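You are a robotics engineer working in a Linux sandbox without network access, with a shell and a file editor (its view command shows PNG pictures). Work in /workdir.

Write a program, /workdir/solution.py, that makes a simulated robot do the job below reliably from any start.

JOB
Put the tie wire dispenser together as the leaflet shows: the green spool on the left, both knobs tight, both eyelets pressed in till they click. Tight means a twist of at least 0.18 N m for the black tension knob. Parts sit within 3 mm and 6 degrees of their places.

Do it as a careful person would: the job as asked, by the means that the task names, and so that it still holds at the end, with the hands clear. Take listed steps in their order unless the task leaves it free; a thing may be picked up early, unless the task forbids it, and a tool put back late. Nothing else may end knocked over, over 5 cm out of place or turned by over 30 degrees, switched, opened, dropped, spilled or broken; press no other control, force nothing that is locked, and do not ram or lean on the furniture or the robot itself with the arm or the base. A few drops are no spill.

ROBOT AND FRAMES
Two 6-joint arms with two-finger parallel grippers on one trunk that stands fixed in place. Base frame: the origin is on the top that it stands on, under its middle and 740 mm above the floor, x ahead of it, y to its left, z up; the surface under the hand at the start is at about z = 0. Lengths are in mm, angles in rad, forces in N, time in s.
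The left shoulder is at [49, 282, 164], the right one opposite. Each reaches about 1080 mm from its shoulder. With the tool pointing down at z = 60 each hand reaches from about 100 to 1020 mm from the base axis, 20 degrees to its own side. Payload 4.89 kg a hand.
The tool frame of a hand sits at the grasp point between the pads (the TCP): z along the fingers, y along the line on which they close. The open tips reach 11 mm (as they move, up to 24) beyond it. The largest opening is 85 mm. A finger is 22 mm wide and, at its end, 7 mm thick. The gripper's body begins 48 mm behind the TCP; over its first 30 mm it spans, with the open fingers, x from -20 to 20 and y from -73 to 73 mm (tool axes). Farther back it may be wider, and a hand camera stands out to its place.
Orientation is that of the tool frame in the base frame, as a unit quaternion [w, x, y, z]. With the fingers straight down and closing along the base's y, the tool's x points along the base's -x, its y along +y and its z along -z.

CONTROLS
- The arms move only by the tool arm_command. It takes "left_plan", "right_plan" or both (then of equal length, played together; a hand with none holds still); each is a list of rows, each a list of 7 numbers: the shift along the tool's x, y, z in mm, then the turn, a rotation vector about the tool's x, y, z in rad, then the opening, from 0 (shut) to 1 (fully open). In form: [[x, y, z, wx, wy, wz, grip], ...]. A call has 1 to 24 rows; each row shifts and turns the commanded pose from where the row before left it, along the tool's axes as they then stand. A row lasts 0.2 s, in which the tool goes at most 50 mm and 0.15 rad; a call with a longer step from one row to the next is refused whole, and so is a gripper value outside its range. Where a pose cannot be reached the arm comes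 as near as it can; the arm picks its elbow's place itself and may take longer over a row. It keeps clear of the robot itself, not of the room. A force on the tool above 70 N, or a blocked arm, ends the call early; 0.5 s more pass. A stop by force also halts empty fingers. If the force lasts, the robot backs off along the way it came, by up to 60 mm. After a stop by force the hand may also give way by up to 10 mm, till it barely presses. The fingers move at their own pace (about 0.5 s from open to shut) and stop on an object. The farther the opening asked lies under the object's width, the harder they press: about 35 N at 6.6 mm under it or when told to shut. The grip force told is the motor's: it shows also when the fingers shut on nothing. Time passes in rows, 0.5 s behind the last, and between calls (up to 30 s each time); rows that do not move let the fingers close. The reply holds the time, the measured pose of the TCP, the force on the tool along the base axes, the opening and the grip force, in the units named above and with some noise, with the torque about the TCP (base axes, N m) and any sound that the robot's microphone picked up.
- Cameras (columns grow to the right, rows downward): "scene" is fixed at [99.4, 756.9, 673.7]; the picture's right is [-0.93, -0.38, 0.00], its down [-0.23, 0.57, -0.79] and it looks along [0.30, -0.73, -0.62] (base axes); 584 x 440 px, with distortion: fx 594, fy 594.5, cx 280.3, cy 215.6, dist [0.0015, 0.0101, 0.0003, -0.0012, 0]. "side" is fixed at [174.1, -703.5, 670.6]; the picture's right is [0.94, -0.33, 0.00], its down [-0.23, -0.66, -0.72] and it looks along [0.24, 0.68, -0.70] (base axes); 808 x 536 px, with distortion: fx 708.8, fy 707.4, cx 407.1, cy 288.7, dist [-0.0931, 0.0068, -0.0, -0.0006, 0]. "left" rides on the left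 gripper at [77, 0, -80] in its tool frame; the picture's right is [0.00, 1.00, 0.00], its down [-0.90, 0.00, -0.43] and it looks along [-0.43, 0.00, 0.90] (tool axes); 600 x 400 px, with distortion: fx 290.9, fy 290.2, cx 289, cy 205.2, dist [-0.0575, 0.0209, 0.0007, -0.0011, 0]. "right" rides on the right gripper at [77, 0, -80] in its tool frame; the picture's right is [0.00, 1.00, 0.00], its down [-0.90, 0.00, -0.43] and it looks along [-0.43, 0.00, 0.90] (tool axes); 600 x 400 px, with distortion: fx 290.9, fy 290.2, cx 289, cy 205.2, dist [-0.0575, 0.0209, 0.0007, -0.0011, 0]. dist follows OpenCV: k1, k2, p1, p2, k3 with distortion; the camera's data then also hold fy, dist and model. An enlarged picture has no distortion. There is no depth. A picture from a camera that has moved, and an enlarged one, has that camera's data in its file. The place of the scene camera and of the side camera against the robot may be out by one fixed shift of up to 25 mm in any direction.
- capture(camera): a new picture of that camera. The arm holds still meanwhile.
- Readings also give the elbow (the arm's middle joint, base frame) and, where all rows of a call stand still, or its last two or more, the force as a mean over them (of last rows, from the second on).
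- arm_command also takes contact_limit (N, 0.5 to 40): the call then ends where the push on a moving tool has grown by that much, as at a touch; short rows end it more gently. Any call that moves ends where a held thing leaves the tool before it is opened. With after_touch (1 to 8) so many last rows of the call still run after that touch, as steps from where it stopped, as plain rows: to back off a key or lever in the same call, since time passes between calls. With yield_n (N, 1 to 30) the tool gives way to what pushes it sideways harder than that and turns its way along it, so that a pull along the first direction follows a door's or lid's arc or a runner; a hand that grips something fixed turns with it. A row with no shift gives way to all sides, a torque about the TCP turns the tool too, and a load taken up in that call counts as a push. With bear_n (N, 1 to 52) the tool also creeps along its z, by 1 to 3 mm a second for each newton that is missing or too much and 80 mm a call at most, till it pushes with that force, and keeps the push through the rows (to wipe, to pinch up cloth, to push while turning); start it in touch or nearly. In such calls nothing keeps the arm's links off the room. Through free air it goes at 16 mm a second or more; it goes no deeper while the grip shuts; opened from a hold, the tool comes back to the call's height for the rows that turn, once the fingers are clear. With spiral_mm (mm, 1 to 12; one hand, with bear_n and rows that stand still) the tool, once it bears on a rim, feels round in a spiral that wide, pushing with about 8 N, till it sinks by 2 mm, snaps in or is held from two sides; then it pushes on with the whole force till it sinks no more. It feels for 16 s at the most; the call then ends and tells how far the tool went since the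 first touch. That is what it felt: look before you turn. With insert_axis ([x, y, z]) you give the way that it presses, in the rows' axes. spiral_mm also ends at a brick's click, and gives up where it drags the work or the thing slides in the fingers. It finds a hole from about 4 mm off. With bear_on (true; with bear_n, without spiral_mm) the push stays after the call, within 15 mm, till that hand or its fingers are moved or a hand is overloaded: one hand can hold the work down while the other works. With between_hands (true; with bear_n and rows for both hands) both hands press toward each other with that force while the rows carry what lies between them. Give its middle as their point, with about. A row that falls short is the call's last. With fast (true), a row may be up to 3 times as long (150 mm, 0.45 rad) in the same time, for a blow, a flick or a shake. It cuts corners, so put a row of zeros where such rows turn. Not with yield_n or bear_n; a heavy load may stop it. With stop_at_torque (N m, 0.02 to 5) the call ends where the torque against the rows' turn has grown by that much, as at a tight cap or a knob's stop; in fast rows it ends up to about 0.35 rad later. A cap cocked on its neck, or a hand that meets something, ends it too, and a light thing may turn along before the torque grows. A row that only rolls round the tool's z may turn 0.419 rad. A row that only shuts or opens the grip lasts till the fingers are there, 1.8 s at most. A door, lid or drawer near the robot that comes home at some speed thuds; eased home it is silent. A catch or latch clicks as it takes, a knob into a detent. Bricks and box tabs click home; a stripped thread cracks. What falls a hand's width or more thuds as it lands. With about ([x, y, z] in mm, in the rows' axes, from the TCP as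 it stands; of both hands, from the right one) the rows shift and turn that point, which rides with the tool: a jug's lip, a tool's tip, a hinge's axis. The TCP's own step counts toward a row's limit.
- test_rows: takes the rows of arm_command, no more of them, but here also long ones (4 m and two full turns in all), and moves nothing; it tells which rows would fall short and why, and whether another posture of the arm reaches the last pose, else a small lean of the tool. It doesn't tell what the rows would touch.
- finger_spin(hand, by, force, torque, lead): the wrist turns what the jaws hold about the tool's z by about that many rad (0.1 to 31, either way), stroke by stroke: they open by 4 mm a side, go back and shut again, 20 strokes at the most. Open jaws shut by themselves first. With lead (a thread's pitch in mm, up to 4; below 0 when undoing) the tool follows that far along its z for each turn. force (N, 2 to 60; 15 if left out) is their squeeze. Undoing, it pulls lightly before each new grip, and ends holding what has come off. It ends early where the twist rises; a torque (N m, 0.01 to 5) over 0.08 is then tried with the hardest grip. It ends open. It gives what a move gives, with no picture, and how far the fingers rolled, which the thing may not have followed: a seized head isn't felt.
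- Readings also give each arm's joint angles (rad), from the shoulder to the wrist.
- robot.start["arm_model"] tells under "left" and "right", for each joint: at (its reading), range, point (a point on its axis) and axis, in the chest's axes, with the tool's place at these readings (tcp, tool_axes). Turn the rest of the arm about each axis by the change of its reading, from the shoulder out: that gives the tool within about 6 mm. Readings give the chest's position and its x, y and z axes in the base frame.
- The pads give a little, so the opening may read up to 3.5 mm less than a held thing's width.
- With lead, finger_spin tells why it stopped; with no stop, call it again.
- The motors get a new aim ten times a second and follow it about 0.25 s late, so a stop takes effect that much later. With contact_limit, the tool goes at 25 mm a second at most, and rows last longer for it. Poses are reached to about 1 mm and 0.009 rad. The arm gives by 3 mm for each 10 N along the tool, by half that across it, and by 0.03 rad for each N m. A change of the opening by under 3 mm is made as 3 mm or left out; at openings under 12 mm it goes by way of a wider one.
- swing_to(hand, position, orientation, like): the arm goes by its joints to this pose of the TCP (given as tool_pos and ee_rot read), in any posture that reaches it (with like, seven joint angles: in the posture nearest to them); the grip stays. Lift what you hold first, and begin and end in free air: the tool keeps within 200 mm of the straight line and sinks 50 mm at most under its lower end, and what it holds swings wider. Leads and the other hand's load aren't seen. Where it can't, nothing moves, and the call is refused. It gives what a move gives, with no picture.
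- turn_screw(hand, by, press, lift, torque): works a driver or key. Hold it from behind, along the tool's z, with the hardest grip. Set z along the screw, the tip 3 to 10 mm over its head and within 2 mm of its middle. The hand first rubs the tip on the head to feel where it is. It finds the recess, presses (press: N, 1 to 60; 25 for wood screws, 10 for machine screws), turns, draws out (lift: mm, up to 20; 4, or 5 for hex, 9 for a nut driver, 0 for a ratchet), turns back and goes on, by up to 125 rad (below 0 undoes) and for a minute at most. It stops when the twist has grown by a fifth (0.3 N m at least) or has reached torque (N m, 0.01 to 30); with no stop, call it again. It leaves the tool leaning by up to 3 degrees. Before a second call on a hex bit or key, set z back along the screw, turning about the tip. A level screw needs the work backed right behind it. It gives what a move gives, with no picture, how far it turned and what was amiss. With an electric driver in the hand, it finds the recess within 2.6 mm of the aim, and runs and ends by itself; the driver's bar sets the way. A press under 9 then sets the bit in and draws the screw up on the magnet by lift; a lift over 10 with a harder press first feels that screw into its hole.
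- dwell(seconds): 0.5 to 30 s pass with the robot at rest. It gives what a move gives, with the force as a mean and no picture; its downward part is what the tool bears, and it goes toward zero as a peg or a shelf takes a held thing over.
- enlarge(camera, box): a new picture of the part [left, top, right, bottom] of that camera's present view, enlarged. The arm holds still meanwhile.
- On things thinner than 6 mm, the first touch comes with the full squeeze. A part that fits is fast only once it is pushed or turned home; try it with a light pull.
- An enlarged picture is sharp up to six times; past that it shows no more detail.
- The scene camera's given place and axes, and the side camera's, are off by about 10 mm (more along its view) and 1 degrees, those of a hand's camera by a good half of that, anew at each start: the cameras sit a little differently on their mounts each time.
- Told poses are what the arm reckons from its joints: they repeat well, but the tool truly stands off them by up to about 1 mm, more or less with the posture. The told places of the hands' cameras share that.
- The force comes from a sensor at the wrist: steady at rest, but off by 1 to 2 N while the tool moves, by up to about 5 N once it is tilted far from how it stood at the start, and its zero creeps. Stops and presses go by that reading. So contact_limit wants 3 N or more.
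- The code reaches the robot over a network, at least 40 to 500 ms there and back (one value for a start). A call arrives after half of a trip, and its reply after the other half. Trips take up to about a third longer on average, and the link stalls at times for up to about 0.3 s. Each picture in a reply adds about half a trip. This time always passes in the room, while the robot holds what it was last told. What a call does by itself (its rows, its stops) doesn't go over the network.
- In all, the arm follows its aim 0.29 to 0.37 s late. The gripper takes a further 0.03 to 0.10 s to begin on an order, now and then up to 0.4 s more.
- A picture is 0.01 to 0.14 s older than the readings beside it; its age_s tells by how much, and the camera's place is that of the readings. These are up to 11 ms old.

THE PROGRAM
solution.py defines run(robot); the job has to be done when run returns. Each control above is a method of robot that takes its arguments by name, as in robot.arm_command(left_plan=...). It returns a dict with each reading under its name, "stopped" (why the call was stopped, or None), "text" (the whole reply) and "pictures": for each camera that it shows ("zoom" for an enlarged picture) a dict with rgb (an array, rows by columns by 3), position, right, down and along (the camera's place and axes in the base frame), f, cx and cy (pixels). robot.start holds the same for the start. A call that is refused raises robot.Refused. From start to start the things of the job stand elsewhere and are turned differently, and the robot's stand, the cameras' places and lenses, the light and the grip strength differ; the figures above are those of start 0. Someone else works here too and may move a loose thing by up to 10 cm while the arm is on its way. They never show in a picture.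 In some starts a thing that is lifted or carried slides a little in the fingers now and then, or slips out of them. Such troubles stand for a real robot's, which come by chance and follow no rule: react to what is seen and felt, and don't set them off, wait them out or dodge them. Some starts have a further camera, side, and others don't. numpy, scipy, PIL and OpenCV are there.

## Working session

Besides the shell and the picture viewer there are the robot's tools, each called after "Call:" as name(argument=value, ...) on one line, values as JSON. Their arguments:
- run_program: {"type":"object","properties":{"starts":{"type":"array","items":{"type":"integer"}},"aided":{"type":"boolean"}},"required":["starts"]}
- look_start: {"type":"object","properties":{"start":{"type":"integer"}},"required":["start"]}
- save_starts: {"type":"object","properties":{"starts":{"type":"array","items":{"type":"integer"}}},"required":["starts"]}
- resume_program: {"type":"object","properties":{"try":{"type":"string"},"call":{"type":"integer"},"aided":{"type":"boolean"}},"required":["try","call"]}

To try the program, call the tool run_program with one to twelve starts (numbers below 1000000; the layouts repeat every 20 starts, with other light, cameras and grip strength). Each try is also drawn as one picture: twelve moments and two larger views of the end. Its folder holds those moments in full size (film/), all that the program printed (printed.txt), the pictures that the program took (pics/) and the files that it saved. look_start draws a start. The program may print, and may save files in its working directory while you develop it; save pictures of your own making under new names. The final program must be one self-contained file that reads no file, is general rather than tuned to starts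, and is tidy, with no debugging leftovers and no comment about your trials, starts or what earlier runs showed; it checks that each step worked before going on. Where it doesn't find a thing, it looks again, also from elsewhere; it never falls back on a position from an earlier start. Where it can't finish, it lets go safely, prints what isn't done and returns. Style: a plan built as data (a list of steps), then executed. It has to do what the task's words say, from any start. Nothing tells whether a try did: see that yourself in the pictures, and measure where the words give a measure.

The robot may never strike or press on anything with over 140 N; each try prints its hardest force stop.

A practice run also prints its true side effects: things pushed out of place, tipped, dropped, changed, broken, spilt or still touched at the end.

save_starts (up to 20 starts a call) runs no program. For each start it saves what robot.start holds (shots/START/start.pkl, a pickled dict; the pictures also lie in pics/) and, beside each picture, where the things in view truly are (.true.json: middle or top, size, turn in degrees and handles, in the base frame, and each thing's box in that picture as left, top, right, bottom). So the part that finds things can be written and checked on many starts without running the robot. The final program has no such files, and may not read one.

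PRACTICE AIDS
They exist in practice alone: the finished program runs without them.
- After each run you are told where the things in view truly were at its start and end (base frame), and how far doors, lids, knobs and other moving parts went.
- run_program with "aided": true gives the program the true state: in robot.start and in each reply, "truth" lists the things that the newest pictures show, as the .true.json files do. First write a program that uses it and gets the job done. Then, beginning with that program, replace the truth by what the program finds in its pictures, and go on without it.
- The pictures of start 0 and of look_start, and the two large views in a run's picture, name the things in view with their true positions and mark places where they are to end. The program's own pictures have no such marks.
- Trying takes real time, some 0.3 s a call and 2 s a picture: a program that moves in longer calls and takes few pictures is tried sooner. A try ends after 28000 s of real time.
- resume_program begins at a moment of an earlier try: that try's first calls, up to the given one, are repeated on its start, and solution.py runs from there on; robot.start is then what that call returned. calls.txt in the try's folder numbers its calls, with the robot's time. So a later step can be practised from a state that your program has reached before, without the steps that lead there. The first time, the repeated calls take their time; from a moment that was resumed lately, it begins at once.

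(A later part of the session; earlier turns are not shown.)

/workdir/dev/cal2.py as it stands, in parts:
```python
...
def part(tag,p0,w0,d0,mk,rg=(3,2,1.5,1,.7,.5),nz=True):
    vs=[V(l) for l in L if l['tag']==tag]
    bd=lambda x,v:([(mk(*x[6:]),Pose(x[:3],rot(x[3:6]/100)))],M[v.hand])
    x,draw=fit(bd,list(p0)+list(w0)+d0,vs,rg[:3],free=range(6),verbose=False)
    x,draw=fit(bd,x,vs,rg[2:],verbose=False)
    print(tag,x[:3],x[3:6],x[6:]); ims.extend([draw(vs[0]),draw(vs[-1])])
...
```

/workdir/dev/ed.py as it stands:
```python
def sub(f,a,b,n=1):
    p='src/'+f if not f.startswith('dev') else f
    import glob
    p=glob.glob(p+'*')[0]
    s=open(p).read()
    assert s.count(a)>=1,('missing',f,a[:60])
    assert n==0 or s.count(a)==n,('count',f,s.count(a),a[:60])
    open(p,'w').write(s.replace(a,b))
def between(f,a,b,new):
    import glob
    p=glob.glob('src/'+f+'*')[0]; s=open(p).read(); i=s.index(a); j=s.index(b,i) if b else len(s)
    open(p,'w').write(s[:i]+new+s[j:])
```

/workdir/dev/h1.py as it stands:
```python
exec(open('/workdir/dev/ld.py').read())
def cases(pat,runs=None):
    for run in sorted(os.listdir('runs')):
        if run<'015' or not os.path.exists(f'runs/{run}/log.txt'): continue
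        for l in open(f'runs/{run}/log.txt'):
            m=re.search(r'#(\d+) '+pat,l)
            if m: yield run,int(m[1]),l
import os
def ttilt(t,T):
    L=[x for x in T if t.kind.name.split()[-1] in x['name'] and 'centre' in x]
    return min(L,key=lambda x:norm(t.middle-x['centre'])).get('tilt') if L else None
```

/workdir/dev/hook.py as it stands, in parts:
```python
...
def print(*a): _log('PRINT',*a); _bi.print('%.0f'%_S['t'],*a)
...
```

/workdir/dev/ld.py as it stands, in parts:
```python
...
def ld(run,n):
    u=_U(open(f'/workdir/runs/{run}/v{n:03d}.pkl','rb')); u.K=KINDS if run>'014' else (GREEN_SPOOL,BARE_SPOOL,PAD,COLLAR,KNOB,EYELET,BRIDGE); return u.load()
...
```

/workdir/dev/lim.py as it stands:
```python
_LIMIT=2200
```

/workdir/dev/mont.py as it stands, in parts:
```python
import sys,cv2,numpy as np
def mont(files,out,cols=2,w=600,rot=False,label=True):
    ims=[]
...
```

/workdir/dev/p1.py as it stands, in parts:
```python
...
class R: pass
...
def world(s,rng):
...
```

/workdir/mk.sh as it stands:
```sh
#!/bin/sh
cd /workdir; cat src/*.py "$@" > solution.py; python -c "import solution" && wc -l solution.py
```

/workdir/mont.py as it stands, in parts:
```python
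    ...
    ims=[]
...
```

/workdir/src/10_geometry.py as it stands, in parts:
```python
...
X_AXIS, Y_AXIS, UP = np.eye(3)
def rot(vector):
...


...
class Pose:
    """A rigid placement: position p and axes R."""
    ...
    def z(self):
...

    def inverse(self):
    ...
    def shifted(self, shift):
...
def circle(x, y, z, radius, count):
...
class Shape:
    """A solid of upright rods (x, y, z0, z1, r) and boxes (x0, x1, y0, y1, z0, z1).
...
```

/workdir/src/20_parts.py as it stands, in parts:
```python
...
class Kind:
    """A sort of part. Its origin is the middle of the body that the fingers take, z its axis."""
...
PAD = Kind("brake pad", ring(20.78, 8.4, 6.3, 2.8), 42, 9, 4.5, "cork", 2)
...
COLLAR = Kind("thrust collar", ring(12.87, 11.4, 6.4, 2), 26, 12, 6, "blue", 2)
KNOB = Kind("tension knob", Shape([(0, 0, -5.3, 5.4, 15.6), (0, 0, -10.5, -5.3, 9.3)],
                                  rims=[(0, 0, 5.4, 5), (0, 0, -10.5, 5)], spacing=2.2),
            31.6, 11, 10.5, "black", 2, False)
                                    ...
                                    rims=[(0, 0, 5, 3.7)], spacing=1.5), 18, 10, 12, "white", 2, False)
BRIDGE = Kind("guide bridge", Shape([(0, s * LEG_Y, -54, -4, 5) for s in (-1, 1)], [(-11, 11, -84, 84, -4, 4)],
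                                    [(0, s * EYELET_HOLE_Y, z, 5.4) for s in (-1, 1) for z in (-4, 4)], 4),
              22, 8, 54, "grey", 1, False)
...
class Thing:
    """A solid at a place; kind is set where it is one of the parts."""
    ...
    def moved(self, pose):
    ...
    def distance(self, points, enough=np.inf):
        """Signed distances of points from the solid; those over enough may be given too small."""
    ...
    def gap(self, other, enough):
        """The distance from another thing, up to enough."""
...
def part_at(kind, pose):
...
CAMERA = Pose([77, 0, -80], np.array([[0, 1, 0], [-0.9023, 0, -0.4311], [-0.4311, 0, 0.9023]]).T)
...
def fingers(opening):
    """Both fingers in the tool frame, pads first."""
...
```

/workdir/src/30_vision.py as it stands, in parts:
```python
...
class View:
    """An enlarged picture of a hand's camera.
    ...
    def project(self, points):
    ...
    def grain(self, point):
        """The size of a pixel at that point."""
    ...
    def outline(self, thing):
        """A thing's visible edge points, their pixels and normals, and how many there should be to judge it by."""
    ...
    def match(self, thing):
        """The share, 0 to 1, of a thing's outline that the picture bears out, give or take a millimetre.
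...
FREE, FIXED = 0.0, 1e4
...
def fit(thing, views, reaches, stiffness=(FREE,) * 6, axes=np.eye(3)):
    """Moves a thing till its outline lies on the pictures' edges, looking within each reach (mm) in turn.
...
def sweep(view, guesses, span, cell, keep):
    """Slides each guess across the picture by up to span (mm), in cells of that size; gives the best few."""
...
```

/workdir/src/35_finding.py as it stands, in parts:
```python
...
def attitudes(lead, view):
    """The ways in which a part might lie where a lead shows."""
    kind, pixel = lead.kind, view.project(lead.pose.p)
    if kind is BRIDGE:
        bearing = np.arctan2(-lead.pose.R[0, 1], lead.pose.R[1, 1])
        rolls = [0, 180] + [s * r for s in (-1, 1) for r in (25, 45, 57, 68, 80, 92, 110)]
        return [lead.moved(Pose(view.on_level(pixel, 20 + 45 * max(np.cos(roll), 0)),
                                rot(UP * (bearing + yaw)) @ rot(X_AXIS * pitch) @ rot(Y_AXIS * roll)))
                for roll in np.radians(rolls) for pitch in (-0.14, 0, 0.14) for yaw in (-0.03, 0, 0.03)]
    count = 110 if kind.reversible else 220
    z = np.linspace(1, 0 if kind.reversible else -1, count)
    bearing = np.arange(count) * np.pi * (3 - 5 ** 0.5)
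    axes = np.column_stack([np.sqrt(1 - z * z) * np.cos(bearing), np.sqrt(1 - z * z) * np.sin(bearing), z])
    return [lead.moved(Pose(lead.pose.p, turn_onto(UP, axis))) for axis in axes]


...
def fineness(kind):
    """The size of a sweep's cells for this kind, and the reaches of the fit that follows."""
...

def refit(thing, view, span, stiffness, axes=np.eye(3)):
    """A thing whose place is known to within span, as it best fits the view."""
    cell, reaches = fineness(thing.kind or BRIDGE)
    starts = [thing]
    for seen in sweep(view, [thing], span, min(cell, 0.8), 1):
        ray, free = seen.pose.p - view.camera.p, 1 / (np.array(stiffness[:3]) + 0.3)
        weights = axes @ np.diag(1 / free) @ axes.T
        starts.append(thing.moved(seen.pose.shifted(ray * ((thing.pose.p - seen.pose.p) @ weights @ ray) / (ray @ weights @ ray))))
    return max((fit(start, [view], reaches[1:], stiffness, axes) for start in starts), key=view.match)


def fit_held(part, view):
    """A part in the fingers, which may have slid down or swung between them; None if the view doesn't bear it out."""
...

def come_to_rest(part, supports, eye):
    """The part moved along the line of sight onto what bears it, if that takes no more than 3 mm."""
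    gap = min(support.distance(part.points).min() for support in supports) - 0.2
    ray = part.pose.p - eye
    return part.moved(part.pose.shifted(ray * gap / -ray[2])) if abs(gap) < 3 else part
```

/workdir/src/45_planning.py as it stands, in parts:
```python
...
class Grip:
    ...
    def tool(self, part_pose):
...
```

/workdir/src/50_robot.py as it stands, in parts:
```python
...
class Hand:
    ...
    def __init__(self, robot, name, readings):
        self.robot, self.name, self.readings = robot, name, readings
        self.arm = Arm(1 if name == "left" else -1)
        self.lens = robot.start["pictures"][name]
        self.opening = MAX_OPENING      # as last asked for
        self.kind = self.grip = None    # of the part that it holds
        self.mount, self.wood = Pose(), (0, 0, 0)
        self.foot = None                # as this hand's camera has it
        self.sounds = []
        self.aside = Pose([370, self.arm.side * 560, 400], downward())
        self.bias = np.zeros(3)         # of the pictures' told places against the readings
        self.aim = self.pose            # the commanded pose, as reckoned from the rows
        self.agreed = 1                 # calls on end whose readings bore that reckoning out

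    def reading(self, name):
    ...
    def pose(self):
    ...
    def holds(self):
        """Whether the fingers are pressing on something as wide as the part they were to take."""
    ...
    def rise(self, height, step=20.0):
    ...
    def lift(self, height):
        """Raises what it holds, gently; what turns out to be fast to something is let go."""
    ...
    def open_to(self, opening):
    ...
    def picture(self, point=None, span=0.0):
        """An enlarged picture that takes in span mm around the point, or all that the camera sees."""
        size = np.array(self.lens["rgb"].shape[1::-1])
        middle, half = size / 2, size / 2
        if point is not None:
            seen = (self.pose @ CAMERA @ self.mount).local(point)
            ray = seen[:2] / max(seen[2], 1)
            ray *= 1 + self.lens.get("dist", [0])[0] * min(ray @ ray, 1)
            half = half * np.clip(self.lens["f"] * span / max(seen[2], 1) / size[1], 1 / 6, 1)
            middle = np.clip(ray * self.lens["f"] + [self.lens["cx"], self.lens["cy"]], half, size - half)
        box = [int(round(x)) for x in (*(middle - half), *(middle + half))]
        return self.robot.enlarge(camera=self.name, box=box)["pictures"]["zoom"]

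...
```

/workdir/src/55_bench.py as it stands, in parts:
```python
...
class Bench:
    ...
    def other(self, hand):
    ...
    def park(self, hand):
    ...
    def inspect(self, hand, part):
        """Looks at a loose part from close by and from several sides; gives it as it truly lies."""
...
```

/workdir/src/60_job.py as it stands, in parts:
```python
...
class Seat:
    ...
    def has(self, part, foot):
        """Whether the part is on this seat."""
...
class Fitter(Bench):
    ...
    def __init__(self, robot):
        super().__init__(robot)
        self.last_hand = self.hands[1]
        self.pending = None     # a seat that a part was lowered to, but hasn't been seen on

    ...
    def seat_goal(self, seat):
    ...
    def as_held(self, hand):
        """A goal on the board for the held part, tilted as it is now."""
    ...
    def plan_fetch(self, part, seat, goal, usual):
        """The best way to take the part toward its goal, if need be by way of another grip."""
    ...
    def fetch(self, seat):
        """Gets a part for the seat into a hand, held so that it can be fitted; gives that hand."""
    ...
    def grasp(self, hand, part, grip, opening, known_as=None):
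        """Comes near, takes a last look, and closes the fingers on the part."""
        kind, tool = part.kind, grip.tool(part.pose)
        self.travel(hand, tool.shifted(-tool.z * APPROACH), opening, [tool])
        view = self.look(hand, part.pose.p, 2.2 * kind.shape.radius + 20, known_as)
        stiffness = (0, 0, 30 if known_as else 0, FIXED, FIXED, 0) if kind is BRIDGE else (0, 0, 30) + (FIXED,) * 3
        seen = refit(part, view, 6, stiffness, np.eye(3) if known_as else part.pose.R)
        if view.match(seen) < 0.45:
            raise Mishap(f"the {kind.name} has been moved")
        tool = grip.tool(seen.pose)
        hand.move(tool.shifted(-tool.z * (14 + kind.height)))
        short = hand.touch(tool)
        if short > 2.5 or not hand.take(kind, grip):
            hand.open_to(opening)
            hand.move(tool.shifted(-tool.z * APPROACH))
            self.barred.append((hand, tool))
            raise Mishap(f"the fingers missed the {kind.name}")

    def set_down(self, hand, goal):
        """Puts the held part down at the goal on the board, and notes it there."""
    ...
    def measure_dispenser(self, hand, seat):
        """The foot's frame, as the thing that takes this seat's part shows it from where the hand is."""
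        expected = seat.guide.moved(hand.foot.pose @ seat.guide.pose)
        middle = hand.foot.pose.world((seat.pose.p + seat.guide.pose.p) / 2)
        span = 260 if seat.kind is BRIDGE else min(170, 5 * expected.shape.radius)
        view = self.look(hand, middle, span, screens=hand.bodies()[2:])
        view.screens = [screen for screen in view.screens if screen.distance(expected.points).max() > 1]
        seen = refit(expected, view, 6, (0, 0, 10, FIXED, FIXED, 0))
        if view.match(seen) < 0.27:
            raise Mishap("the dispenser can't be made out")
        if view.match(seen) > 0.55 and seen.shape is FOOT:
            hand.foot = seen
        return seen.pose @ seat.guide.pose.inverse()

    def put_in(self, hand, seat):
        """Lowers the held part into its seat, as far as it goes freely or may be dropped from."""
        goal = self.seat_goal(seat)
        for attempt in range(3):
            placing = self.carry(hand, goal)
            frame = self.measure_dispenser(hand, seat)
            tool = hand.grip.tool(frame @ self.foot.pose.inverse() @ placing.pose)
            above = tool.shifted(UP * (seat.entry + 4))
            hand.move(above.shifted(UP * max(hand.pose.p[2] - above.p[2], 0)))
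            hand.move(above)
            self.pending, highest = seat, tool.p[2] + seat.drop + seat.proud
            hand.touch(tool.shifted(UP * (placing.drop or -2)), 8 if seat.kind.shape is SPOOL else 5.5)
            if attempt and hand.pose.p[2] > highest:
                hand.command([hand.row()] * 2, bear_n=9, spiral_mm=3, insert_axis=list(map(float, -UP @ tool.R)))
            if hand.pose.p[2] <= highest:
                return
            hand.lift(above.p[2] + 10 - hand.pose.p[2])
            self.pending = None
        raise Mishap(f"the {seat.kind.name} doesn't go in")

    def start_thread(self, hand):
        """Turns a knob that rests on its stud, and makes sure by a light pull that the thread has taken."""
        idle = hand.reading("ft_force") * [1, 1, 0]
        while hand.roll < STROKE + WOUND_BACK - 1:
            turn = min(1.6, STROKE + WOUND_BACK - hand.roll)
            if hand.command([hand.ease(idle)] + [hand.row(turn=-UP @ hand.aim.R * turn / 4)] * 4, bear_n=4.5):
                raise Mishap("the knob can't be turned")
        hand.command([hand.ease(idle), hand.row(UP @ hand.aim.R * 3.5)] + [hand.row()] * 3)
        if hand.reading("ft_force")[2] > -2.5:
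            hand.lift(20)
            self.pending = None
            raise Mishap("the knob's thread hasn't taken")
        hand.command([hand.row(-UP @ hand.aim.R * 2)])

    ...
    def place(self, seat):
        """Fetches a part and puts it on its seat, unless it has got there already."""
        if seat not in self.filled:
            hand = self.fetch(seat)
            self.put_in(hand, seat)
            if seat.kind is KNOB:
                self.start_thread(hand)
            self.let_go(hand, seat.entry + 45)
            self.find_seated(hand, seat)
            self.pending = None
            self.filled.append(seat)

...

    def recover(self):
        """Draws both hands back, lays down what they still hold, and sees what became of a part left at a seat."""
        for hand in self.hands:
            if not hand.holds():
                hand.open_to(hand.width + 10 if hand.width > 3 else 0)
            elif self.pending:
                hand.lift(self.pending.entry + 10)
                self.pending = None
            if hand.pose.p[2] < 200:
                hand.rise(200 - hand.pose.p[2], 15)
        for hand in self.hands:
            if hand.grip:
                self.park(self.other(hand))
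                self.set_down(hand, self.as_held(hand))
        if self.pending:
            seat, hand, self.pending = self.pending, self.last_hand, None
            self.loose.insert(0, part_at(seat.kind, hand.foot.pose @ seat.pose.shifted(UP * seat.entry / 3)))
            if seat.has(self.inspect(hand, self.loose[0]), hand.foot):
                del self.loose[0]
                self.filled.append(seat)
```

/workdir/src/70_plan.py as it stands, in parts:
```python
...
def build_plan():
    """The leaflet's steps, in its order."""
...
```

```bash
cd /workdir && cat > /tmp/b.py <<'EOF'
exec(open('/workdir/dev/h1.py').read())
def ring2(r,h,b,c,sp): return Shape([(0,0,-h/2+c,h/2-c,r)],rims=[(0,0,s*h/2,q) for s in (-1,1) for q in (b,r-c)],spacing=sp)
M={'tension knob':(KNOB,[]),'thrust collar':(COLLAR,[ring2(13,12,6.4,.5,2)]),'brake pad':(PAD,[ring2(21,9,6.3,.5,2.8)])}
for key,(K,alts) in M.items():
  C=[(run,n,ld(run,n)) for run,n,l in cases('fit_held <'+key)][-45:]
  for S in [K.shape]+alts:
    out=[]
    for run,n,(name,a,k,r,T) in C:
        p=Thing(S,a[0].pose,K); v=a[1]; s=fit_held(p,v)
        if s is None: out.append((np.nan,)*5); continue
        d=s.pose.p-p.pose.p
        out.append((v.match(s),np.degrees(np.arccos(abs(s.pose.z[2]))),min(ttilt(r,T) or 0,180-(ttilt(r,T) or 0)),*(d@v.tool.R)[[0,2]]))
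    out=np.array(out); print(key,len(C),'m %.2f min %.2f'%(np.nanmean(out[:,0]),np.nanmin(out[:,0])),'dx,dz',np.nanmean(out[:,3:],0),np.nanstd(out[:,3:],0),'tilt rms %.2f'%np.sqrt(np.nanmean((out[:,1]-out[:,2])**2)),' '.join('%.0f/%.0f'%tuple(o[1:3]) for o in out if not abs(o[1]-o[2])<1.5))
ims=[]
for run,n,l in list(cases('fit_held <tension knob'))[-12::4]+list(cases('refit <tension knob'))[-1:]:
    name,a,k,r,T=ld(run,n); v=a[1]
    c=v.project(r.pose.p); h=21/v.grain(r.pose.p); im=(255*(v.picture['rgb'][...,::-1]/255.)**.5).astype(np.uint8)
    s=225/h; M=np.array([[s,0,225-s*c[0]],[0,s,225-s*c[1]]]); im=cv2.warpAffine(im,M,(450,450),flags=cv2.INTER_CUBIC)
    for u in v.outline(r)[1]: cv2.circle(im,tuple(((M@[*u,1])*16).astype(int)),16,(0,255,0),-1,cv2.LINE_AA,4)
    ims.append(im)
cv2.imwrite('v/m.jpg',np.vstack([np.hstack(ims[:2]),np.hstack(ims[2:])]),[1,90])
EOF
python /tmp/b.py
```

```text
tension knob 39 m 0.86 min 0.79 dx,dz [0.3  0.23] [0.35 0.31] tilt rms 2.05 0/2 0/2 0/2 0/2 1/3 0/2 5/1 5/2 6/1 5/3 5/0 0/3 4/0 5/1 5/1
thrust collar 27 m 0.92 min 0.78 dx,dz [0.25 0.46] [0.57 0.76] tilt rms 0.67 
thrust collar 27 m 0.88 min 0.82 dx,dz [0.23 0.43] [0.51 0.68] tilt rms 0.63 
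brake pad 45 m 0.91 min 0.82 dx,dz [0.14 0.17] [0.29 0.22] tilt rms 0.74 28/31
brake pad 45 m 0.84 min 0.78 dx,dz [-0.04  0.29] [0.44 0.75] tilt rms 1.00 2/0 2/0 2/0 2/0 28/31
```

View /workdir/v/m.jpg

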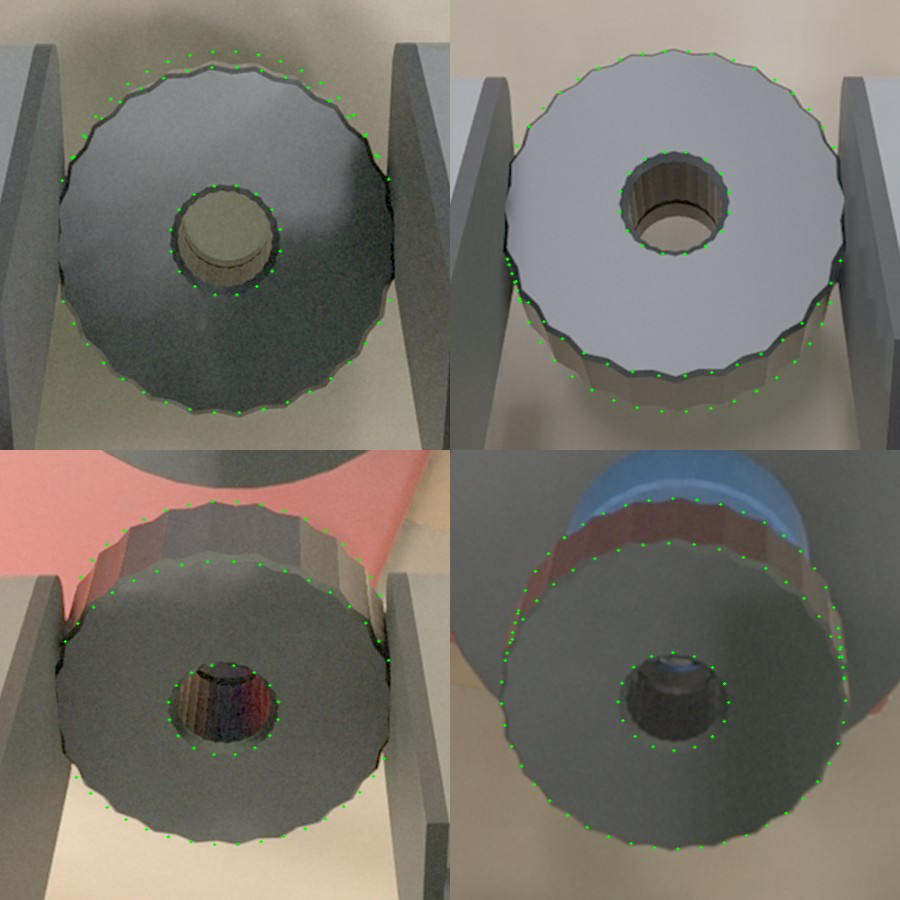

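```bash
cd /workdir && cat > /tmp/b.py <<'EOF'
exec(open('/workdir/dev/h1.py').read())
K=KNOB
def km(r,z0,z1,rt,rb,zt=5.5): return Shape([(0,0,z0,z1,r),(0,0,-10.5,z0,9.3)],rims=([(0,0,zt,rt)] if rt else [])+[(0,0,zt,rb),(0,0,-10.5,5)],spacing=2.2)
C=[(run,n,ld(run,n)) for run,n,l in cases('fit_held <tension knob')]
for P in ((15.6,-5.3,5.4,0,5,5.4),(15.65,-5,5,15.15,5),(15.65,-5,5,15.15,4.8),(15.55,-5,5,15.05,4.9),(15.6,-5,5,0,4.8),(15.6,-5.2,5,0,4.7),(15.5,-5,5.2,0,4.8,5.3),(15.7,-5,5,15.2,4.6)):
    S=km(*P); out=[]
    for run,n,(name,a,k,r,T) in C:
        p=Thing(S,a[0].pose,K); v=a[1]; s=fit_held(p,v)
        if s is None: out.append((np.nan,)*5); continue
        d=s.pose.p-p.pose.p
        out.append((v.match(s),np.degrees(np.arccos(abs(s.pose.z[2]))),min(ttilt(r,T) or 0,180-(ttilt(r,T) or 0)),*(d@v.tool.R)[[0,2]]))
    out=np.array(out); print(P,'m %.2f min %.2f'%(np.nanmean(out[:,0]),np.nanmin(out[:,0])),'dx,dz',np.nanmean(out[:,3:],0),np.nanstd(out[:,3:],0),'rms %.2f'%np.sqrt(np.nanmean((out[:,1]-out[:,2])**2)),' '.join('%.0f/%.0f'%tuple(o[1:3]) for o in out if not abs(o[1]-o[2])<2))
EOF
python /tmp/b.py
```

```text
(15.6, -5.3, 5.4, 0, 5, 5.4) m 0.86 min 0.79 dx,dz [0.3  0.23] [0.35 0.31] rms 2.05 1/3 5/1 5/2 6/1 5/3 5/0 0/3 4/0 5/1 5/1
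(15.65, -5, 5, 15.15, 5) m 0.89 min 0.83 dx,dz [0.26 0.24] [0.35 0.29] rms 1.29 0/3 6/1 1/3
(15.65, -5, 5, 15.15, 4.8) m 0.89 min 0.83 dx,dz [0.27 0.22] [0.35 0.28] rms 1.05 0/3 1/3
(15.55, -5, 5, 15.05, 4.9) m 0.90 min 0.86 dx,dz [0.28 0.19] [0.35 0.29] rms 1.33 6/2 5/1 1/3 1/3
(15.6, -5, 5, 0, 4.8) m 0.90 min 0.82 dx,dz [0.26 0.23] [0.36 0.3 ] rms 1.35 0/3 6/1 1/3 1/3
(15.6, -5.2, 5, 0, 4.7) m 0.89 min 0.80 dx,dz [0.26 0.24] [0.37 0.3 ] rms 1.37 0/3 6/1 1/3 1/3
(15.5, -5, 5.2, 0, 4.8, 5.3) m 0.89 min 0.83 dx,dz [0.25 0.2 ] [0.36 0.29] rms 1.32 0/3 1/3 0/3 5/1
(15.7, -5, 5, 15.2, 4.6) m 0.87 min 0.82 dx,dz [0.25 0.27] [0.36 0.3 ] rms 1.94 6/2 6/0 0/3 6/0 6/1 1/3
```

```bash
cd /workdir && cat > /tmp/e.py <<'EOF'
exec(open('dev/ed.py').read())
between('20','KNOB = Kind(','BRIDGE = Kind(','''KNOB = Kind("tension knob", Shape([(0, 0, -5, 5, 15.65), (0, 0, -10.5, -5, 9.3)],
                                  rims=[(0, 0, 5.5, 15.15), (0, 0, 5.5, 4.8), (0, 0, -10.5, 5)], spacing=2.2),
            31.6, 11, 10.5, "black", 2, False)
EYELET = Kind("guide eyelet", Shape([(0, 0, -4.5, 4.5, 9), (0, 0, -12, -4.5, 4.75)],
                                    rims=[(0, 0, 5, 8.5), (0, 0, 5, 3.75)], spacing=1.5),
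              18, 10, 12, "white", 2, False)
''')
sub('60','''[screen for screen in view.screens if screen.distance(expected.points).max() > 1]''','''[screen for screen in view.screens if screen.distance(expected.points).max() > 2]''')
between('35','def refit(','def come_to_rest','''def refit(thing, view, span, stiffness, axes=np.eye(3), yaws=(0,)):
    """A thing whose place is known to within span, and its turn about the third axis to within yaws, as it fits best."""
    cell, reaches = fineness(thing.kind or BRIDGE)
    guesses = [thing.moved(Pose(thing.pose.p, rot(axes[:, 2] * yaw) @ thing.pose.R)) for yaw in yaws]
    weights = axes @ np.diag(np.add(stiffness[:3], 0.3)) @ axes.T
    starts = [thing]
    for seen in sweep(view, guesses, span, min(cell, 0.8), 3):
        ray = seen.pose.p - view.camera.p
        depth = (thing.pose.p - seen.pose.p) @ weights @ ray / (ray @ weights @ ray)
        starts.append(thing.moved(seen.pose.shifted(ray * depth)))
    return max((fit(start, [view], reaches[1:], stiffness, axes) for start in starts), key=view.match)


def fit_held(part, view):
    """A part in the fingers, which may have slid down or swung between them; None if the view doesn't bear it out."""
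    def tried(slides, swings, stiffness):
        pivot = view.tool @ Pose([0, 0, 15])
        swung = [pivot @ Pose(R=rot(Y_AXIS * swing)) @ pivot.inverse() @ part.pose for swing in swings]
        return [refit(part.moved(pose.shifted(-UP * slide)), view, 10, (stiffness,) * 3 + (10, 0.5, 10), view.tool.R)
                for pose in swung for slide in slides]

    def merit(seen):
        shift, swing = seen.pose.gap(part.pose)
        return view.match(seen) - 0.002 * shift - 0.1 * np.sqrt(swing)

    best = max(tried([0], (0, -0.1, 0.1), 3), key=merit)
    if view.match(best) < 0.76 or np.any(np.greater(best.pose.gap(part.pose), (3, 0.15))):
        best = max([best] + tried((0, 6, 12, 18), np.linspace(-0.75, 0.75, 9), 0.4), key=merit)
    return best if view.match(best) > (0.45 if part.kind is BRIDGE else 0.6) else None


''')
sub('35','''    """The part moved along the line of sight onto what bears it, if that takes no more than 3 mm."""''','''    """The part moved along the line of sight onto what bears it, if that takes but a few millimetres."""''')
sub('35','if abs(gap) < 3 else part','if -7 < gap < 3 else part')
sub('60','''        stiffness = (0, 0, 30 if known_as else 0, FIXED, FIXED, 0) if kind is BRIDGE else (0, 0, 30) + (FIXED,) * 3
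        seen = refit(part, view, 6, stiffness, np.eye(3) if known_as else part.pose.R)
''','''        if kind is BRIDGE:
            depth, axes = (30, np.eye(3)) if known_as else (0, tool.R)
            seen = refit(part, view, 12, (0, 0, depth, FIXED, FIXED, 0), axes, np.linspace(-0.12, 0.12, 13))
        else:
            seen = refit(part, view, 6, (0, 0, 30, FIXED, FIXED, FIXED))
''')
# camera's place
sub('50','''        self.bias = np.zeros(3)         # of the pictures' told places against the readings
''','''        self.bias = np.zeros(3)         # of the pictures' told places against the readings
        self.equations = np.eye(4, 5) * [0.2, 0.2, 0.2, 0.03, 0]     # for that bias and the camera's setback
''')
between('50','''        return self.robot.enlarge(camera''',None,'''        self.readings.update(self.robot.enlarge(camera=self.name, box=box))
        return self.readings["pictures"]["zoom"]

    def view(self, point=None, span=0.0, screens=()):
        view = View(self.picture(point, span), self.mount, self.wood)
        view.tool = self.tool_under(view.told)
        view.screens = [Thing(fingers(round(self.width)), view.tool), *screens]
        return view

    def tool_under(self, camera):
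        """The tool's pose that goes with a camera's told place, and the readings brought in line with it.

        They have a bias along the base's axes, and the camera may sit set back along its line of sight.
        """
        tool = camera @ CAMERA.inverse()
        self.equations = np.vstack([self.equations,
                                    np.column_stack([np.eye(3), -camera.z, tool.p - self.reading("tool_pos")])])
        *bias, setback = np.linalg.lstsq(self.equations[:, :4], self.equations[:, 4], rcond=None)[0]
        self.bias, self.aim = np.array(bias), self.aim.shifted(bias - self.bias)
        return tool.shifted(camera.z * setback)
''')
# a part lost near its seat
sub('60','''            self.pending, highest = seat, tool.p[2] + seat.drop + seat.proud
''','''            highest = tool.p[2] + seat.drop + seat.proud
''')
sub('60','''            hand.lift(above.p[2] + 10 - hand.pose.p[2])
            self.pending = None
''','''            hand.lift(above.p[2] + 10 - hand.pose.p[2])
''')
sub('60','''            hand.lift(20)
            self.pending = None
''','''            hand.lift(20)
''')
sub('60','''            hand = self.fetch(seat)
''','''            hand, self.pending = self.fetch(seat), seat
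''')
sub('60','''# a seat that a part was lowered to, but hasn't been seen on''','''# a seat that a part is on its way to, but hasn't been seen on''')
between('60','''    def recover(''',None,'''    def recover(self):
        """Draws both hands back, lays down what they still hold, and sees whether a part let go is on its seat."""
        for hand in self.hands:
            if not hand.holds():
                hand.open_to(hand.width + 10 if hand.width > 3 else 0)
            elif self.pending:
                hand.lift(self.pending.entry + 10)
            if hand.pose.p[2] < 200:
                hand.rise(200 - hand.pose.p[2], 15)
        for hand in self.hands:
            if hand.grip:
                self.park(self.other(hand))
                self.set_down(hand, self.as_held(hand))
                self.pending = None
        if self.pending:
            seat, hand, self.pending = self.pending, self.last_hand, None
            self.loose.insert(0, part_at(seat.kind, hand.foot.pose @ seat.pose.shifted(UP * seat.entry / 3)))
            with suppress(Mishap):
                if seat.has(self.inspect(hand, self.loose[0]), hand.foot):
                    del self.loose[0]
                    self.filled.append(seat)
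''')
EOF
python /tmp/e.py && ./mk.sh dev/hook.py dev/lim.py && grep -o '"stopped\|left_tool_pos' runs/017_start9/calls.txt | sort | uniq -c; grep -m2 enlarge runs/017_start9/calls.txt | cut -c1-400; cat dev/p1.py | head -80
```

```text
2092 solution.py
7 8.8 s enlarge
12 15.0 s enlarge
exec(open('dev/base.py').read())
import json
class R: pass
def truth(s):
    th={}
    for f in sorted(glob.glob(f'shots/{s}/pics/*.true.json')):
        for t in json.load(open(f))['things']: th[t['name'],tuple(t['centre'])]=t
    return list(th.values())
def setpose(h,P):
    q=h.arm.joints(P,.1); r=h.readings; n=h.name
    h.aim=P; r[n+'_tool_pos']=P.p; r[n+'_ee_rot']=np.roll(Rotation.from_matrix(P.R).as_quat(),1); r[n+'_joint angles']=np.insert(q*[1,1,1,1,1,-h.arm.side],2,0)
def world(s,rng):
    robot=R(); robot.start=pickle.load(open(f'shots/{s}/start.pkl','rb')); b=Fitter(robot); T=truth(s)
    B=[t['centre'] for t in T if 'board' in t['name']]; F=np.array(B[0])+[10,0,0] if B else np.array([t['centre'] for t in T if 'leaflet' in t['name']][0])*[1,0,0]-[262,0,0]; b.foot=Thing(FOOT,Pose([F[0],F[1],14])); b.board=Thing(BOARD,b.foot.pose)
    for h in b.hands: h.foot=b.foot; setpose(h,h.aside)
    lf=[t for t in T if 'leaflet' in t['name']][0]
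    b.clutter=[Thing(LEAFLET,Pose([lf['centre'][0]-96.5,lf['centre'][1],0],rot(UP*np.radians(lf['yaw']+90))@rot(Y_AXIS*SHEET_LEAN))),
       Thing(Shape(boxes=[(-109,109,-127,127,0,45),(-84,84,-102,102,0,130)],spacing=20),Pose([F[0]-21,F[1]+580,0]))]
    sup=[b.table,b.board]
    for t in T:
        K=kind_of(t)
        if not K: continue
        c=np.array(t['centre'],float); tl=np.radians(t['tilt']%180); best=None
        if K is BRIDGE: cands=[Pose(c,rot(UP*np.radians(t['yaw']+90))@rot(X_AXIS*p)@rot(Y_AXIS*sg*tl)) for sg in(1,-1) for p in (np.arange(-.16,.17,.04) if tl else [0])]; cands=[P@Pose([0,0,25]) for P in cands]
        else: cands=[Pose(c,rot(UP*a)@rot(Y_AXIS*tl))@Pose([0,0,{KNOB:2.5,EYELET:3.5}.get(K,0)]) for a in YAWS+rng.uniform(0,.26)]; rng.shuffle(cands)
        g=lambda P:min(x.distance(K.shape.points@P.R.T+P.p).min() for x in sup)
        P=max(cands,key=lambda P:round(min(g(P),0)*2))
        if g(P)>-4 or K is BRIDGE: P=P.shifted(UP*(.2-g(P)))
        p=part_at(K,P); b.loose.append(p)
    return b
def go(b,h,goal,tag):
    t0=time.time(); r=next(b.space(h).routes(h.pose,goal,max(h.width,30),h.load),None)
    if r is None: print('      NO ROUTE',tag)
    setpose(h,goal); return len(r or [])
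if __name__=='__main__':
  rng=np.random.default_rng(0)
  for s in map(int,sys.argv[1:]):
    b=world(s,rng); tt=time.time(); rows=0
    for st in build_plan():
        if st.action is not Fitter.place: continue
        seat=st.seat; goal=b.seat_goal(seat); t0=time.time()
        part=next((p for p in b.loose if p.kind is seat.kind),None)
        if part is None: print(s,st.name,'absent'); b.filled.append(seat); continue
        for rep in range(3):
            h=b.hands[int(part.pose.p[1]<0)]; setpose(b.other(h),b.other(h).aside); views=[]; h.readings[h.name+'_grip_width']=85
            for i in range(2):
                P=plan_look(b.space(h,part),h.pose,part,195+part.kind.shape.radius,views)
                if P is None: print(s,st.name,'NO LOOK'); break
                rows+=go(b,h,P,'look'); v=R(); v.camera=P@CAMERA; views.append(v)
            try: pk=b.plan_fetch(part,seat,goal,h)
            except Mishap as e: print(s,st.name,'FAIL',part.pose.p,part.pose.z,round(time.time()-t0,1)); b.loose.remove(part); break
            h2=pk.hand; setpose(b.other(h2),b.other(h2).aside); tool=pk.grip.tool(pk.part.pose); g=pk.grip
            h2.readings[h2.name+'_grip_width']=pk.opening; rows+=go(b,h2,tool.shifted(-tool.z*APPROACH),'pre'); b.loose.remove(part)
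            h2.kind,h2.grip=part.kind,g; h2.readings[h2.name+'_grip_width']=g.width; setpose(h2,tool.shifted(UP*40))
            way='direct' if pk.goal is goal else 'pass' if pk.goal is OTHER_HAND else 'ELSEWHERE' if pk.goal is ELSEWHERE else 'stage'
            if pk.goal is OTHER_HAND:
                tk=passing_grip(g); o=b.other(h2); m=plan_passing(b.space(h2,alone=True),b.space(o,alone=True),g,tk)
                if m is None: print('NO MEETING'); break
                rows+=go(b,h2,g.tool(m.pose),'give'); T=tk.tool(m.pose); rows+=go(b,o,T.shifted(-T.z*APPROACH),'take'); way+=' %s st %.0f %.0f'%(m.pose.p,g.held.inverse().p[1],tk.held.inverse().p[1])
                setpose(o,T); h2.grip=None; setpose(h2,h2.pose.shifted(-h2.pose.z*80)); o.kind,o.grip=BRIDGE,tk; o.readings[o.name+'_grip_width']=22; setpose(o,T.shifted(-T.z*80)); rows+=go(b,h2,h2.aside,'away'); h2=o
            G=goal if pk.goal is OTHER_HAND else b.as_held(h2) if pk.goal is ELSEWHERE else pk.goal; 
            if G is not goal:
                sp=[b.space(e,alone=True) for e in b.hands]; hd=[p for p in G.poses if any(lies_open(s_,part_at(h2.kind,p)) for s_ in sp)]
                print('   handy',len(hd),'of',len(G.poses))
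                if plan_placing(b.space(h2),h2.grip,replace(G,poses=hd)): G=replace(G,poses=hd)
            pl=plan_placing(b.space(h2),h2.grip,G)
            if pl is None: print(s,st.name,'NO PLACING'); h2.grip=None; break
            T=h2.grip.tool(pl.pose); rows+=go(b,h2,T.shifted(UP*(G.entry+16)),'carry'); h2.grip=None
            if pk.cost>1.5 or way!='direct' or time.time()-t0>4: print(s,st.name[:17].ljust(17),part.pose.p.round(),'tilt %d'%np.degrees(angle(part.pose.z,UP)),h2.name[0] if h2 is not h else '',g.face if part.kind is BRIDGE else '','tau %d lean %d'%(np.degrees(g.tilt),np.degrees(angle(tool.z,-UP))),'gc %.1f play %d cost %.1f drop %d'%(g.cost,pk.opening-g.width,pk.cost,pl.drop),way,'%.1fs'%(time.time()-t0))
            setpose(h2,T.shifted(UP*(G.entry+45)))
            if G is goal: break
            part=part_at(part.kind,pl.pose); b.loose.insert(0,part)
        b.filled.append(seat)
    print(s,'rows',rows,'cpu',round(time.time()-tt))
```

```bash
cd /workdir && cat src/40_arm.py; cat dev/base.py | head -20
```

```text
# ---------------------------------------------------------------------------
# The arms, and keeping them clear of things
# ---------------------------------------------------------------------------
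SHOULDER = np.array([60.0, -420.0, 164.0])      # on the right arm's base axis
UPPER_ARM, FOREARM, WRIST_SIDE, WRIST_AHEAD, TOOL_LENGTH = 425.0, 392.0, 134.0, 100.0, 242.0
JOINT_LOW, JOINT_HIGH = np.array([(-1.7, 2.4), (-1.4, 1.7), (0.4, 2.775), (-1.0, 4.5), (0.4, 2.74), (-2.95, 2.95)]).T
# From the base to the flange: each link's radius and the number of balls that stand for it.
LINKS = ((85, 3), (75, 4), (55, 8), (62, 3), (45, 8), (48, 3), (48, 3), (46, 3))
BALL_LINK = np.repeat(np.arange(len(LINKS)), [count for _, count in LINKS])
BALL_SHARE = np.concatenate([np.linspace(0, 1, count) for _, count in LINKS])[:, None]
BALL_RADIUS = np.array(LINKS)[BALL_LINK, 0]
JOINT_CAP = 14.0                                # by how much a joint's housing stands out of its ball
FINGER_MARGIN, HAND_MARGIN, LINK_MARGIN, TRAVEL_SLACK = 1.2, 5.0, 10.0, 15.0
ROW_SHIFT, ROW_TURN, ROW_ROLL = 45.0, 0.135, 0.41


class Arm:
    """An arm's kinematics, elbow up. The last joint counts as a roll about the tool's z."""

    def __init__(self, side):
        self.side, self.mirror = side, np.array([1.0, -side, 1.0])

    def mirrored(self, pose):
        return Pose(pose.p * self.mirror, pose.R * self.mirror * self.mirror[:, None])

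    def joints(self, pose, leeway=0.0):
        """The joint angles that give the pose; None if it is out of reach."""
        pose = self.mirrored(pose)
        wrist = pose.p - TOOL_LENGTH * pose.z - SHOULDER
        radius = np.hypot(wrist[0], wrist[1])
        if radius < WRIST_SIDE + 20 - 100 * min(leeway, 0.1):
            return None
        swing = np.arctan2(wrist[1], wrist[0]) - np.arcsin(WRIST_SIDE / radius)
        out = np.array([np.cos(swing), np.sin(swing), 0])
        bend = np.arccos(np.clip(pose.z[1] * out[0] - pose.z[0] * out[1], -1, 1))
        lean = np.arctan2(-pose.z @ out, -pose.z[2])
        ahead = np.cos(lean) * out - np.sin(lean) * UP
        a, b = (wrist - WRIST_AHEAD * ahead) @ out, wrist[2] - WRIST_AHEAD * ahead[2]
        elbow = np.arccos(np.clip((a * a + b * b - UPPER_ARM ** 2 - FOREARM ** 2) / (2 * UPPER_ARM * FOREARM), -1, 1))
        lift = np.arctan2(a, b) - np.arctan2(FOREARM * np.sin(elbow), UPPER_ARM + FOREARM * np.cos(elbow))
        roll = np.arctan2(ahead @ pose.R[:, 1], -ahead @ pose.R[:, 0])
        q = np.array([swing, lift, elbow, lift + elbow - lean, bend, -self.side * roll])
        return q if np.all((q > JOINT_LOW - leeway) & (q < JOINT_HIGH + leeway)) else None

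    def chain(self, q):
        """The tool's pose at these joint angles, and the middles of the balls that stand for the links."""
        out, aside = np.array([(np.cos(q[0]), np.sin(q[0]), 0), (-np.sin(q[0]), np.cos(q[0]), 0)])
        upper, fore, raised = (np.sin(a) * out + np.cos(a) * UP for a in (q[1], q[1] + q[2], q[1] + q[2] - q[3]))
        ahead = np.cross(aside, raised)
        z = np.cos(q[4]) * aside - np.sin(q[4]) * raised
        axes = np.column_stack([-ahead, np.cross(ahead, z), z]) @ rot(UP * -self.side * q[5])
        nodes = SHOULDER + np.cumsum([-120 * UP, 120 * UP, 138 * aside, UPPER_ARM * upper, -131 * aside,
                                      FOREARM * fore, 127 * aside, WRIST_AHEAD * ahead, 100 * z], axis=0)
        balls = nodes[BALL_LINK] * (1 - BALL_SHARE) + nodes[BALL_LINK + 1] * BALL_SHARE
        return self.mirrored(Pose(nodes[-2] + TOOL_LENGTH * z, axes)), balls * self.mirror


def hand_at(pose, opening, load=None):
    """Fingers, hand and what they hold, as things."""
    bodies = [Thing(fingers(round(opening)), pose), Thing(HAND, pose)]
    return bodies + ([load.moved(pose @ load.pose)] if load else [])


def straight(start, goal, step=ROW_SHIFT, turn=ROW_TURN):
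    """Poses on the straight way to the goal, a row apart."""
    distance, bend = start.gap(goal)
    count = int(max(distance / step, bend / turn)) + 1
    return [start.toward(goal, (i + 1) / count) for i in range(count)]


class Space:
    """What an arm has to keep clear of: things, itself, the balls of the other arm, and poses that are barred."""

    def __init__(self, arm, things, other_balls, barred=()):
        self.arm, self.things, self.other_balls, self.barred = arm, things, other_balls, barred

    def slack(self, pose, opening, load=None, leeway=0.0):
        """How much room the arm has beyond its margins, up to TRAVEL_SLACK."""
        q = self.arm.joints(pose, leeway)
        if q is None or any(np.all(np.less(pose.gap(barred), (15, 0.3))) for barred in self.barred):
            return -np.inf
        balls = self.arm.chain(q)[1]
        moving, wrist, trunk = BALL_LINK >= 2, BALL_LINK >= 6, BALL_LINK <= 2
        between = norm(balls[:, None] - np.vstack([balls, self.other_balls])) - BALL_RADIUS[:, None]
        between -= np.tile(BALL_RADIUS, 2)
        gaps = [between[moving, len(balls):].min(), between[wrist, :trunk.sum()].min()]
        gaps += [(thing.distance(balls[moving], 100) - BALL_RADIUS[moving]).min() - JOINT_CAP for thing in self.things]
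        near = np.concatenate([BALL_LINK <= 4, BALL_LINK >= 0])
        centres, radii = np.vstack([balls, self.other_balls])[near], np.tile(BALL_RADIUS, 2)[near]
        bodies = hand_at(pose, opening, load)
        gaps += [(body.distance(centres, 110) - radii).min() for body in bodies]
        return min(TRAVEL_SLACK, min(gaps) - LINK_MARGIN,
                   *(body.gap(thing, TRAVEL_SLACK + margin + 1) - margin
                     for body, margin in zip(bodies, (FINGER_MARGIN, HAND_MARGIN, 0)) for thing in self.things))

    def swing(self, start, goal):
        """Poses, a row apart, by which the joints turn evenly from start to goal; None if either is out of reach."""
        first, last = self.arm.joints(start, 0.1), self.arm.joints(goal, 0.1)
        if first is None or last is None:
            return None
        shares = np.linspace(0, 1, 13)
        poses = [self.arm.chain(first + (last - first) * share)[0] for share in shares]
        rows = np.cumsum([0] + [np.max(np.divide(a.gap(b), (0.9 * ROW_SHIFT, 0.95 * ROW_TURN))) + 1e-6
                                for a, b in zip(poses, poses[1:])])
        return [self.arm.chain(first + (last - first) * share)[0]
                for share in np.interp(np.linspace(0, rows[-1], int(rows[-1]) + 2), rows, shares)]

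    def routes(self, start, goal, opening, load):
        """Clear ways to the goal, the lowest first: up, across and down."""
        def slack(pose):
            return self.slack(pose, opening, load, 0.1)

        @lru_cache(None)
        def climb(pose, level):
            """Poses from this one to the level, straight up or else slanting away from the arm's base."""
            rise, least = level - pose.p[2], min(slack(pose), 0) - 1
            if rise <= 0:
                return [pose]
            outward = unit((pose.p - SHOULDER * self.arm.mirror) * [1, 1, 0])
            legs = (straight(pose, pose.shifted(rise * (UP + slant * outward)), 30) for slant in (0, 0.5, 1.2))
            return next(([pose] + leg for leg in legs if all(slack(p) > least for p in leg)), None)

        levels = [level for level in range(60, 480, 35) if level > min(start.p[2], goal.p[2]) + 15]
        tightest = max(min(0, slack(start), slack(goal)) - 2, -15)
        for wanted, level in itertools.product((TRAVEL_SLACK, 5, tightest), [0] + levels):
            up, down = climb(start, level), climb(goal, level)
            across = up and down and self.swing(up[-1], down[-1])
            if across and all(slack(pose) >= wanted for pose in down[-1:] + across):
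                yield up[1:] + across[1:] + down[-2::-1]
import pickle,sys,glob,time
sys.path.insert(0,'dev')
from mont import mont
for f in sorted(glob.glob('src/*.py')): exec(compile(open(f).read(),f,'exec'))
np.set_printoptions(precision=2,suppress=True,linewidth=200)
_vi=View.__init__
def _init(s,picture,*a,**k): _vi(s,picture,*a,**k); s.rgb=picture['rgb']
View.__init__=_init
def draw(v,things,text=''):
    im=(255*(v.rgb[...,::-1]/255.)**.7).astype(np.uint8).copy()
    for t in things:
        for u in v.outline(t)[1]: cv2.circle(im,tuple((u*16).astype(int)),22,(0,255,0),-1,cv2.LINE_AA,4)
    cv2.putText(im,text,(4,24),0,.8,(0,255,255),2)
    return im
def runs(): return sorted(glob.glob('runs/*_start*/truth.pkl'))
def load(f): return pickle.load(open(f.replace('truth','log'),'rb')),pickle.load(open(f,'rb'))
CAL=pickle.load(open('dev/cal.pkl','rb'))
def kind_of(t):
    n=t['name']
    for k,K in (('green',GREEN_SPOOL),('bare',BARE_SPOOL),('pad',PAD),('collar',COLLAR),('knob',KNOB),('eyelet',EYELET),('bridge',BRIDGE)):
```

```bash
cd /workdir && cat > dev/p4.py <<'EOF'
src=open('dev/p1.py').read().split("if __name__")[0]; exec(src)
rng=np.random.default_rng(0)
K={'c':COLLAR,'p':PAD,'k':KNOB,'e':EYELET}[sys.argv[1]]; b=world(int(sys.argv[2]),rng); edge=b.foot.pose.p[0]-160
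seat=[s.seat for s in build_plan() if s.seat and s.seat.kind is K][0]; goal=b.seat_goal(seat)
for gap in map(float,sys.argv[3].split(',')):
    out=[]
    for y in range(120,441,40):
        part=part_at(K,Pose([edge-K.width/2-gap,y,K.stand+.2])); b.loose=[part]; t0=time.time()
        try: pk=b.plan_fetch(part,seat,goal,b.hands[0]); out.append('%d:%s%d/%.1f'%(y,pk.hand.name[0],np.degrees(pk.grip.tilt),pk.cost))
        except Mishap: out.append('%d:FAIL'%y)
    print(K.name,'x %.0f gap'%part.pose.p[0],gap,' '.join(out),flush=True)
EOF
(timeout 500 python dev/p4.py c 14 0.3,2,5,12 > /tmp/p4a.txt & timeout 500 python dev/p4.py c 6 0.3,2,5,12 > /tmp/p4b.txt; wait); cat /tmp/p4a.txt /tmp/p4b.txt
```

```text
thrust collar x 202 gap 0.3 120:l14/0.8 160:l14/0.8 200:l14/0.8 240:l14/1.1 280:l29/1.6 320:l45/2.8 360:l-29/2.4 400:l-29/2.4 440:l-29/4.9
thrust collar x 200 gap 2.0 120:l14/0.8 160:l14/0.8 200:l14/0.8 240:l14/1.1 280:l29/1.6 320:l45/2.8 360:l-29/2.4 400:l-29/2.5 440:l-29/3.4
thrust collar x 197 gap 5.0 120:l0/0.1 160:l0/0.2 200:l14/0.8 240:l14/1.1 280:l29/1.6 320:l29/2.4 360:l-29/2.4 400:l-29/2.5 440:l-29/3.5
thrust collar x 190 gap 12.0 120:l0/0.1 160:l0/0.3 200:l14/0.8 240:l14/1.0 280:l29/1.6 320:l-29/2.3 360:l-29/2.5 400:l-29/2.7 440:l-29/2.8
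thrust collar x 152 gap 0.3 120:l14/0.8 160:l14/0.8 200:l14/1.2 240:l-14/2.4 280:FAIL 320:FAIL 360:FAIL 400:FAIL 440:FAIL
thrust collar x 150 gap 2.0 120:l14/0.8 160:l14/0.8 200:l14/1.2 240:l-14/2.4 280:FAIL 320:FAIL 360:FAIL 400:FAIL 440:FAIL
thrust collar x 147 gap 5.0 120:l0/0.1 160:l0/0.6 200:l14/1.2 240:l29/2.4 280:FAIL 320:FAIL 360:FAIL 400:FAIL 440:FAIL
thrust collar x 140 gap 12.0 120:l0/0.1 160:l0/0.7 200:l14/1.0 240:l29/1.6 280:l45/2.8 320:FAIL 360:FAIL 400:FAIL 440:FAIL
```

```bash
cd /workdir && cat > dev/p5.py <<'EOF'
src=open('dev/p1.py').read().split("if __name__")[0]; exec(src)
rng=np.random.default_rng(0)
K=COLLAR; b=world(14,rng); edge=b.foot.pose.p[0]-160
seat=[s.seat for s in build_plan() if s.seat and s.seat.kind is K][0]; goal=b.seat_goal(seat)
Y0=YAWS
for off in map(float,sys.argv[1].split(',')):
  YAWS=Y0+np.radians(off)
  for gap in (0.5,3):
    out=[]
    for y in (328,336,344):
        part=part_at(K,Pose([edge-K.width/2-gap,y,K.stand-.1])); b.loose=[part]; t0=time.time()
        try: pk=b.plan_fetch(part,seat,goal,b.hands[0]); T=pk.grip.tool(pk.part.pose); out.append('%d:%s%d/%.1f yaw %.0f op %d x %.1f'%(y,pk.hand.name[0],np.degrees(pk.grip.tilt),pk.cost,np.degrees(np.arctan(T.R[0,1]/T.R[1,1])),pk.opening,pk.grip.held.p[0]))
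        except Mishap: out.append('%d:FAIL %.0fs'%(y,time.time()-t0))
    print('off',off,'gap',gap,' | '.join(out),flush=True)
EOF
(python dev/p5.py 0,3,6 > /tmp/p4a.txt & python dev/p5.py 9,12 > /tmp/p4b.txt; wait); cat /tmp/p4a.txt /tmp/p4b.txt
```

```text
off 0.0 gap 0.5 328:l45/2.9 yaw 0 op 44 x -8.5 | 336:l45/2.9 yaw 0 op 44 x -8.5 | 344:l45/2.9 yaw 0 op 44 x -8.5
off 0.0 gap 3 328:l45/2.9 yaw 0 op 44 x -8.5 | 336:l45/2.9 yaw 0 op 44 x -8.5 | 344:l45/2.9 yaw 0 op 44 x -8.5
off 3.0 gap 0.5 328:FAIL 6s | 336:FAIL 6s | 344:FAIL 5s
off 3.0 gap 3 328:l45/2.9 yaw -3 op 44 x -8.5 | 336:l45/2.9 yaw -3 op 44 x -8.5 | 344:l45/2.9 yaw -3 op 44 x -8.5
off 6.0 gap 0.5 328:FAIL 6s | 336:l-29/4.6 yaw 9 op 34 x 8.5 | 344:l-29/3.0 yaw 9 op 40 x 8.5
off 6.0 gap 3 328:FAIL 5s | 336:l-29/2.3 yaw 9 op 44 x 8.5 | 344:l-29/2.2 yaw 9 op 44 x 8.5
off 9.0 gap 0.5 328:FAIL 6s | 336:l-29/3.1 yaw 6 op 40 x 8.5 | 344:l-29/3.0 yaw 6 op 40 x 8.5
off 9.0 gap 3 328:FAIL 6s | 336:l-29/2.3 yaw 6 op 44 x 8.5 | 344:l-29/2.3 yaw 6 op 44 x 8.5
off 12.0 gap 0.5 328:FAIL 6s | 336:FAIL 6s | 344:l-29/2.3 yaw 3 op 44 x 8.5
off 12.0 gap 3 328:l45/2.9 yaw 3 op 44 x -8.5 | 336:l45/2.9 yaw 3 op 44 x -8.5 | 344:l-29/2.3 yaw 3 op 44 x 8.5
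```

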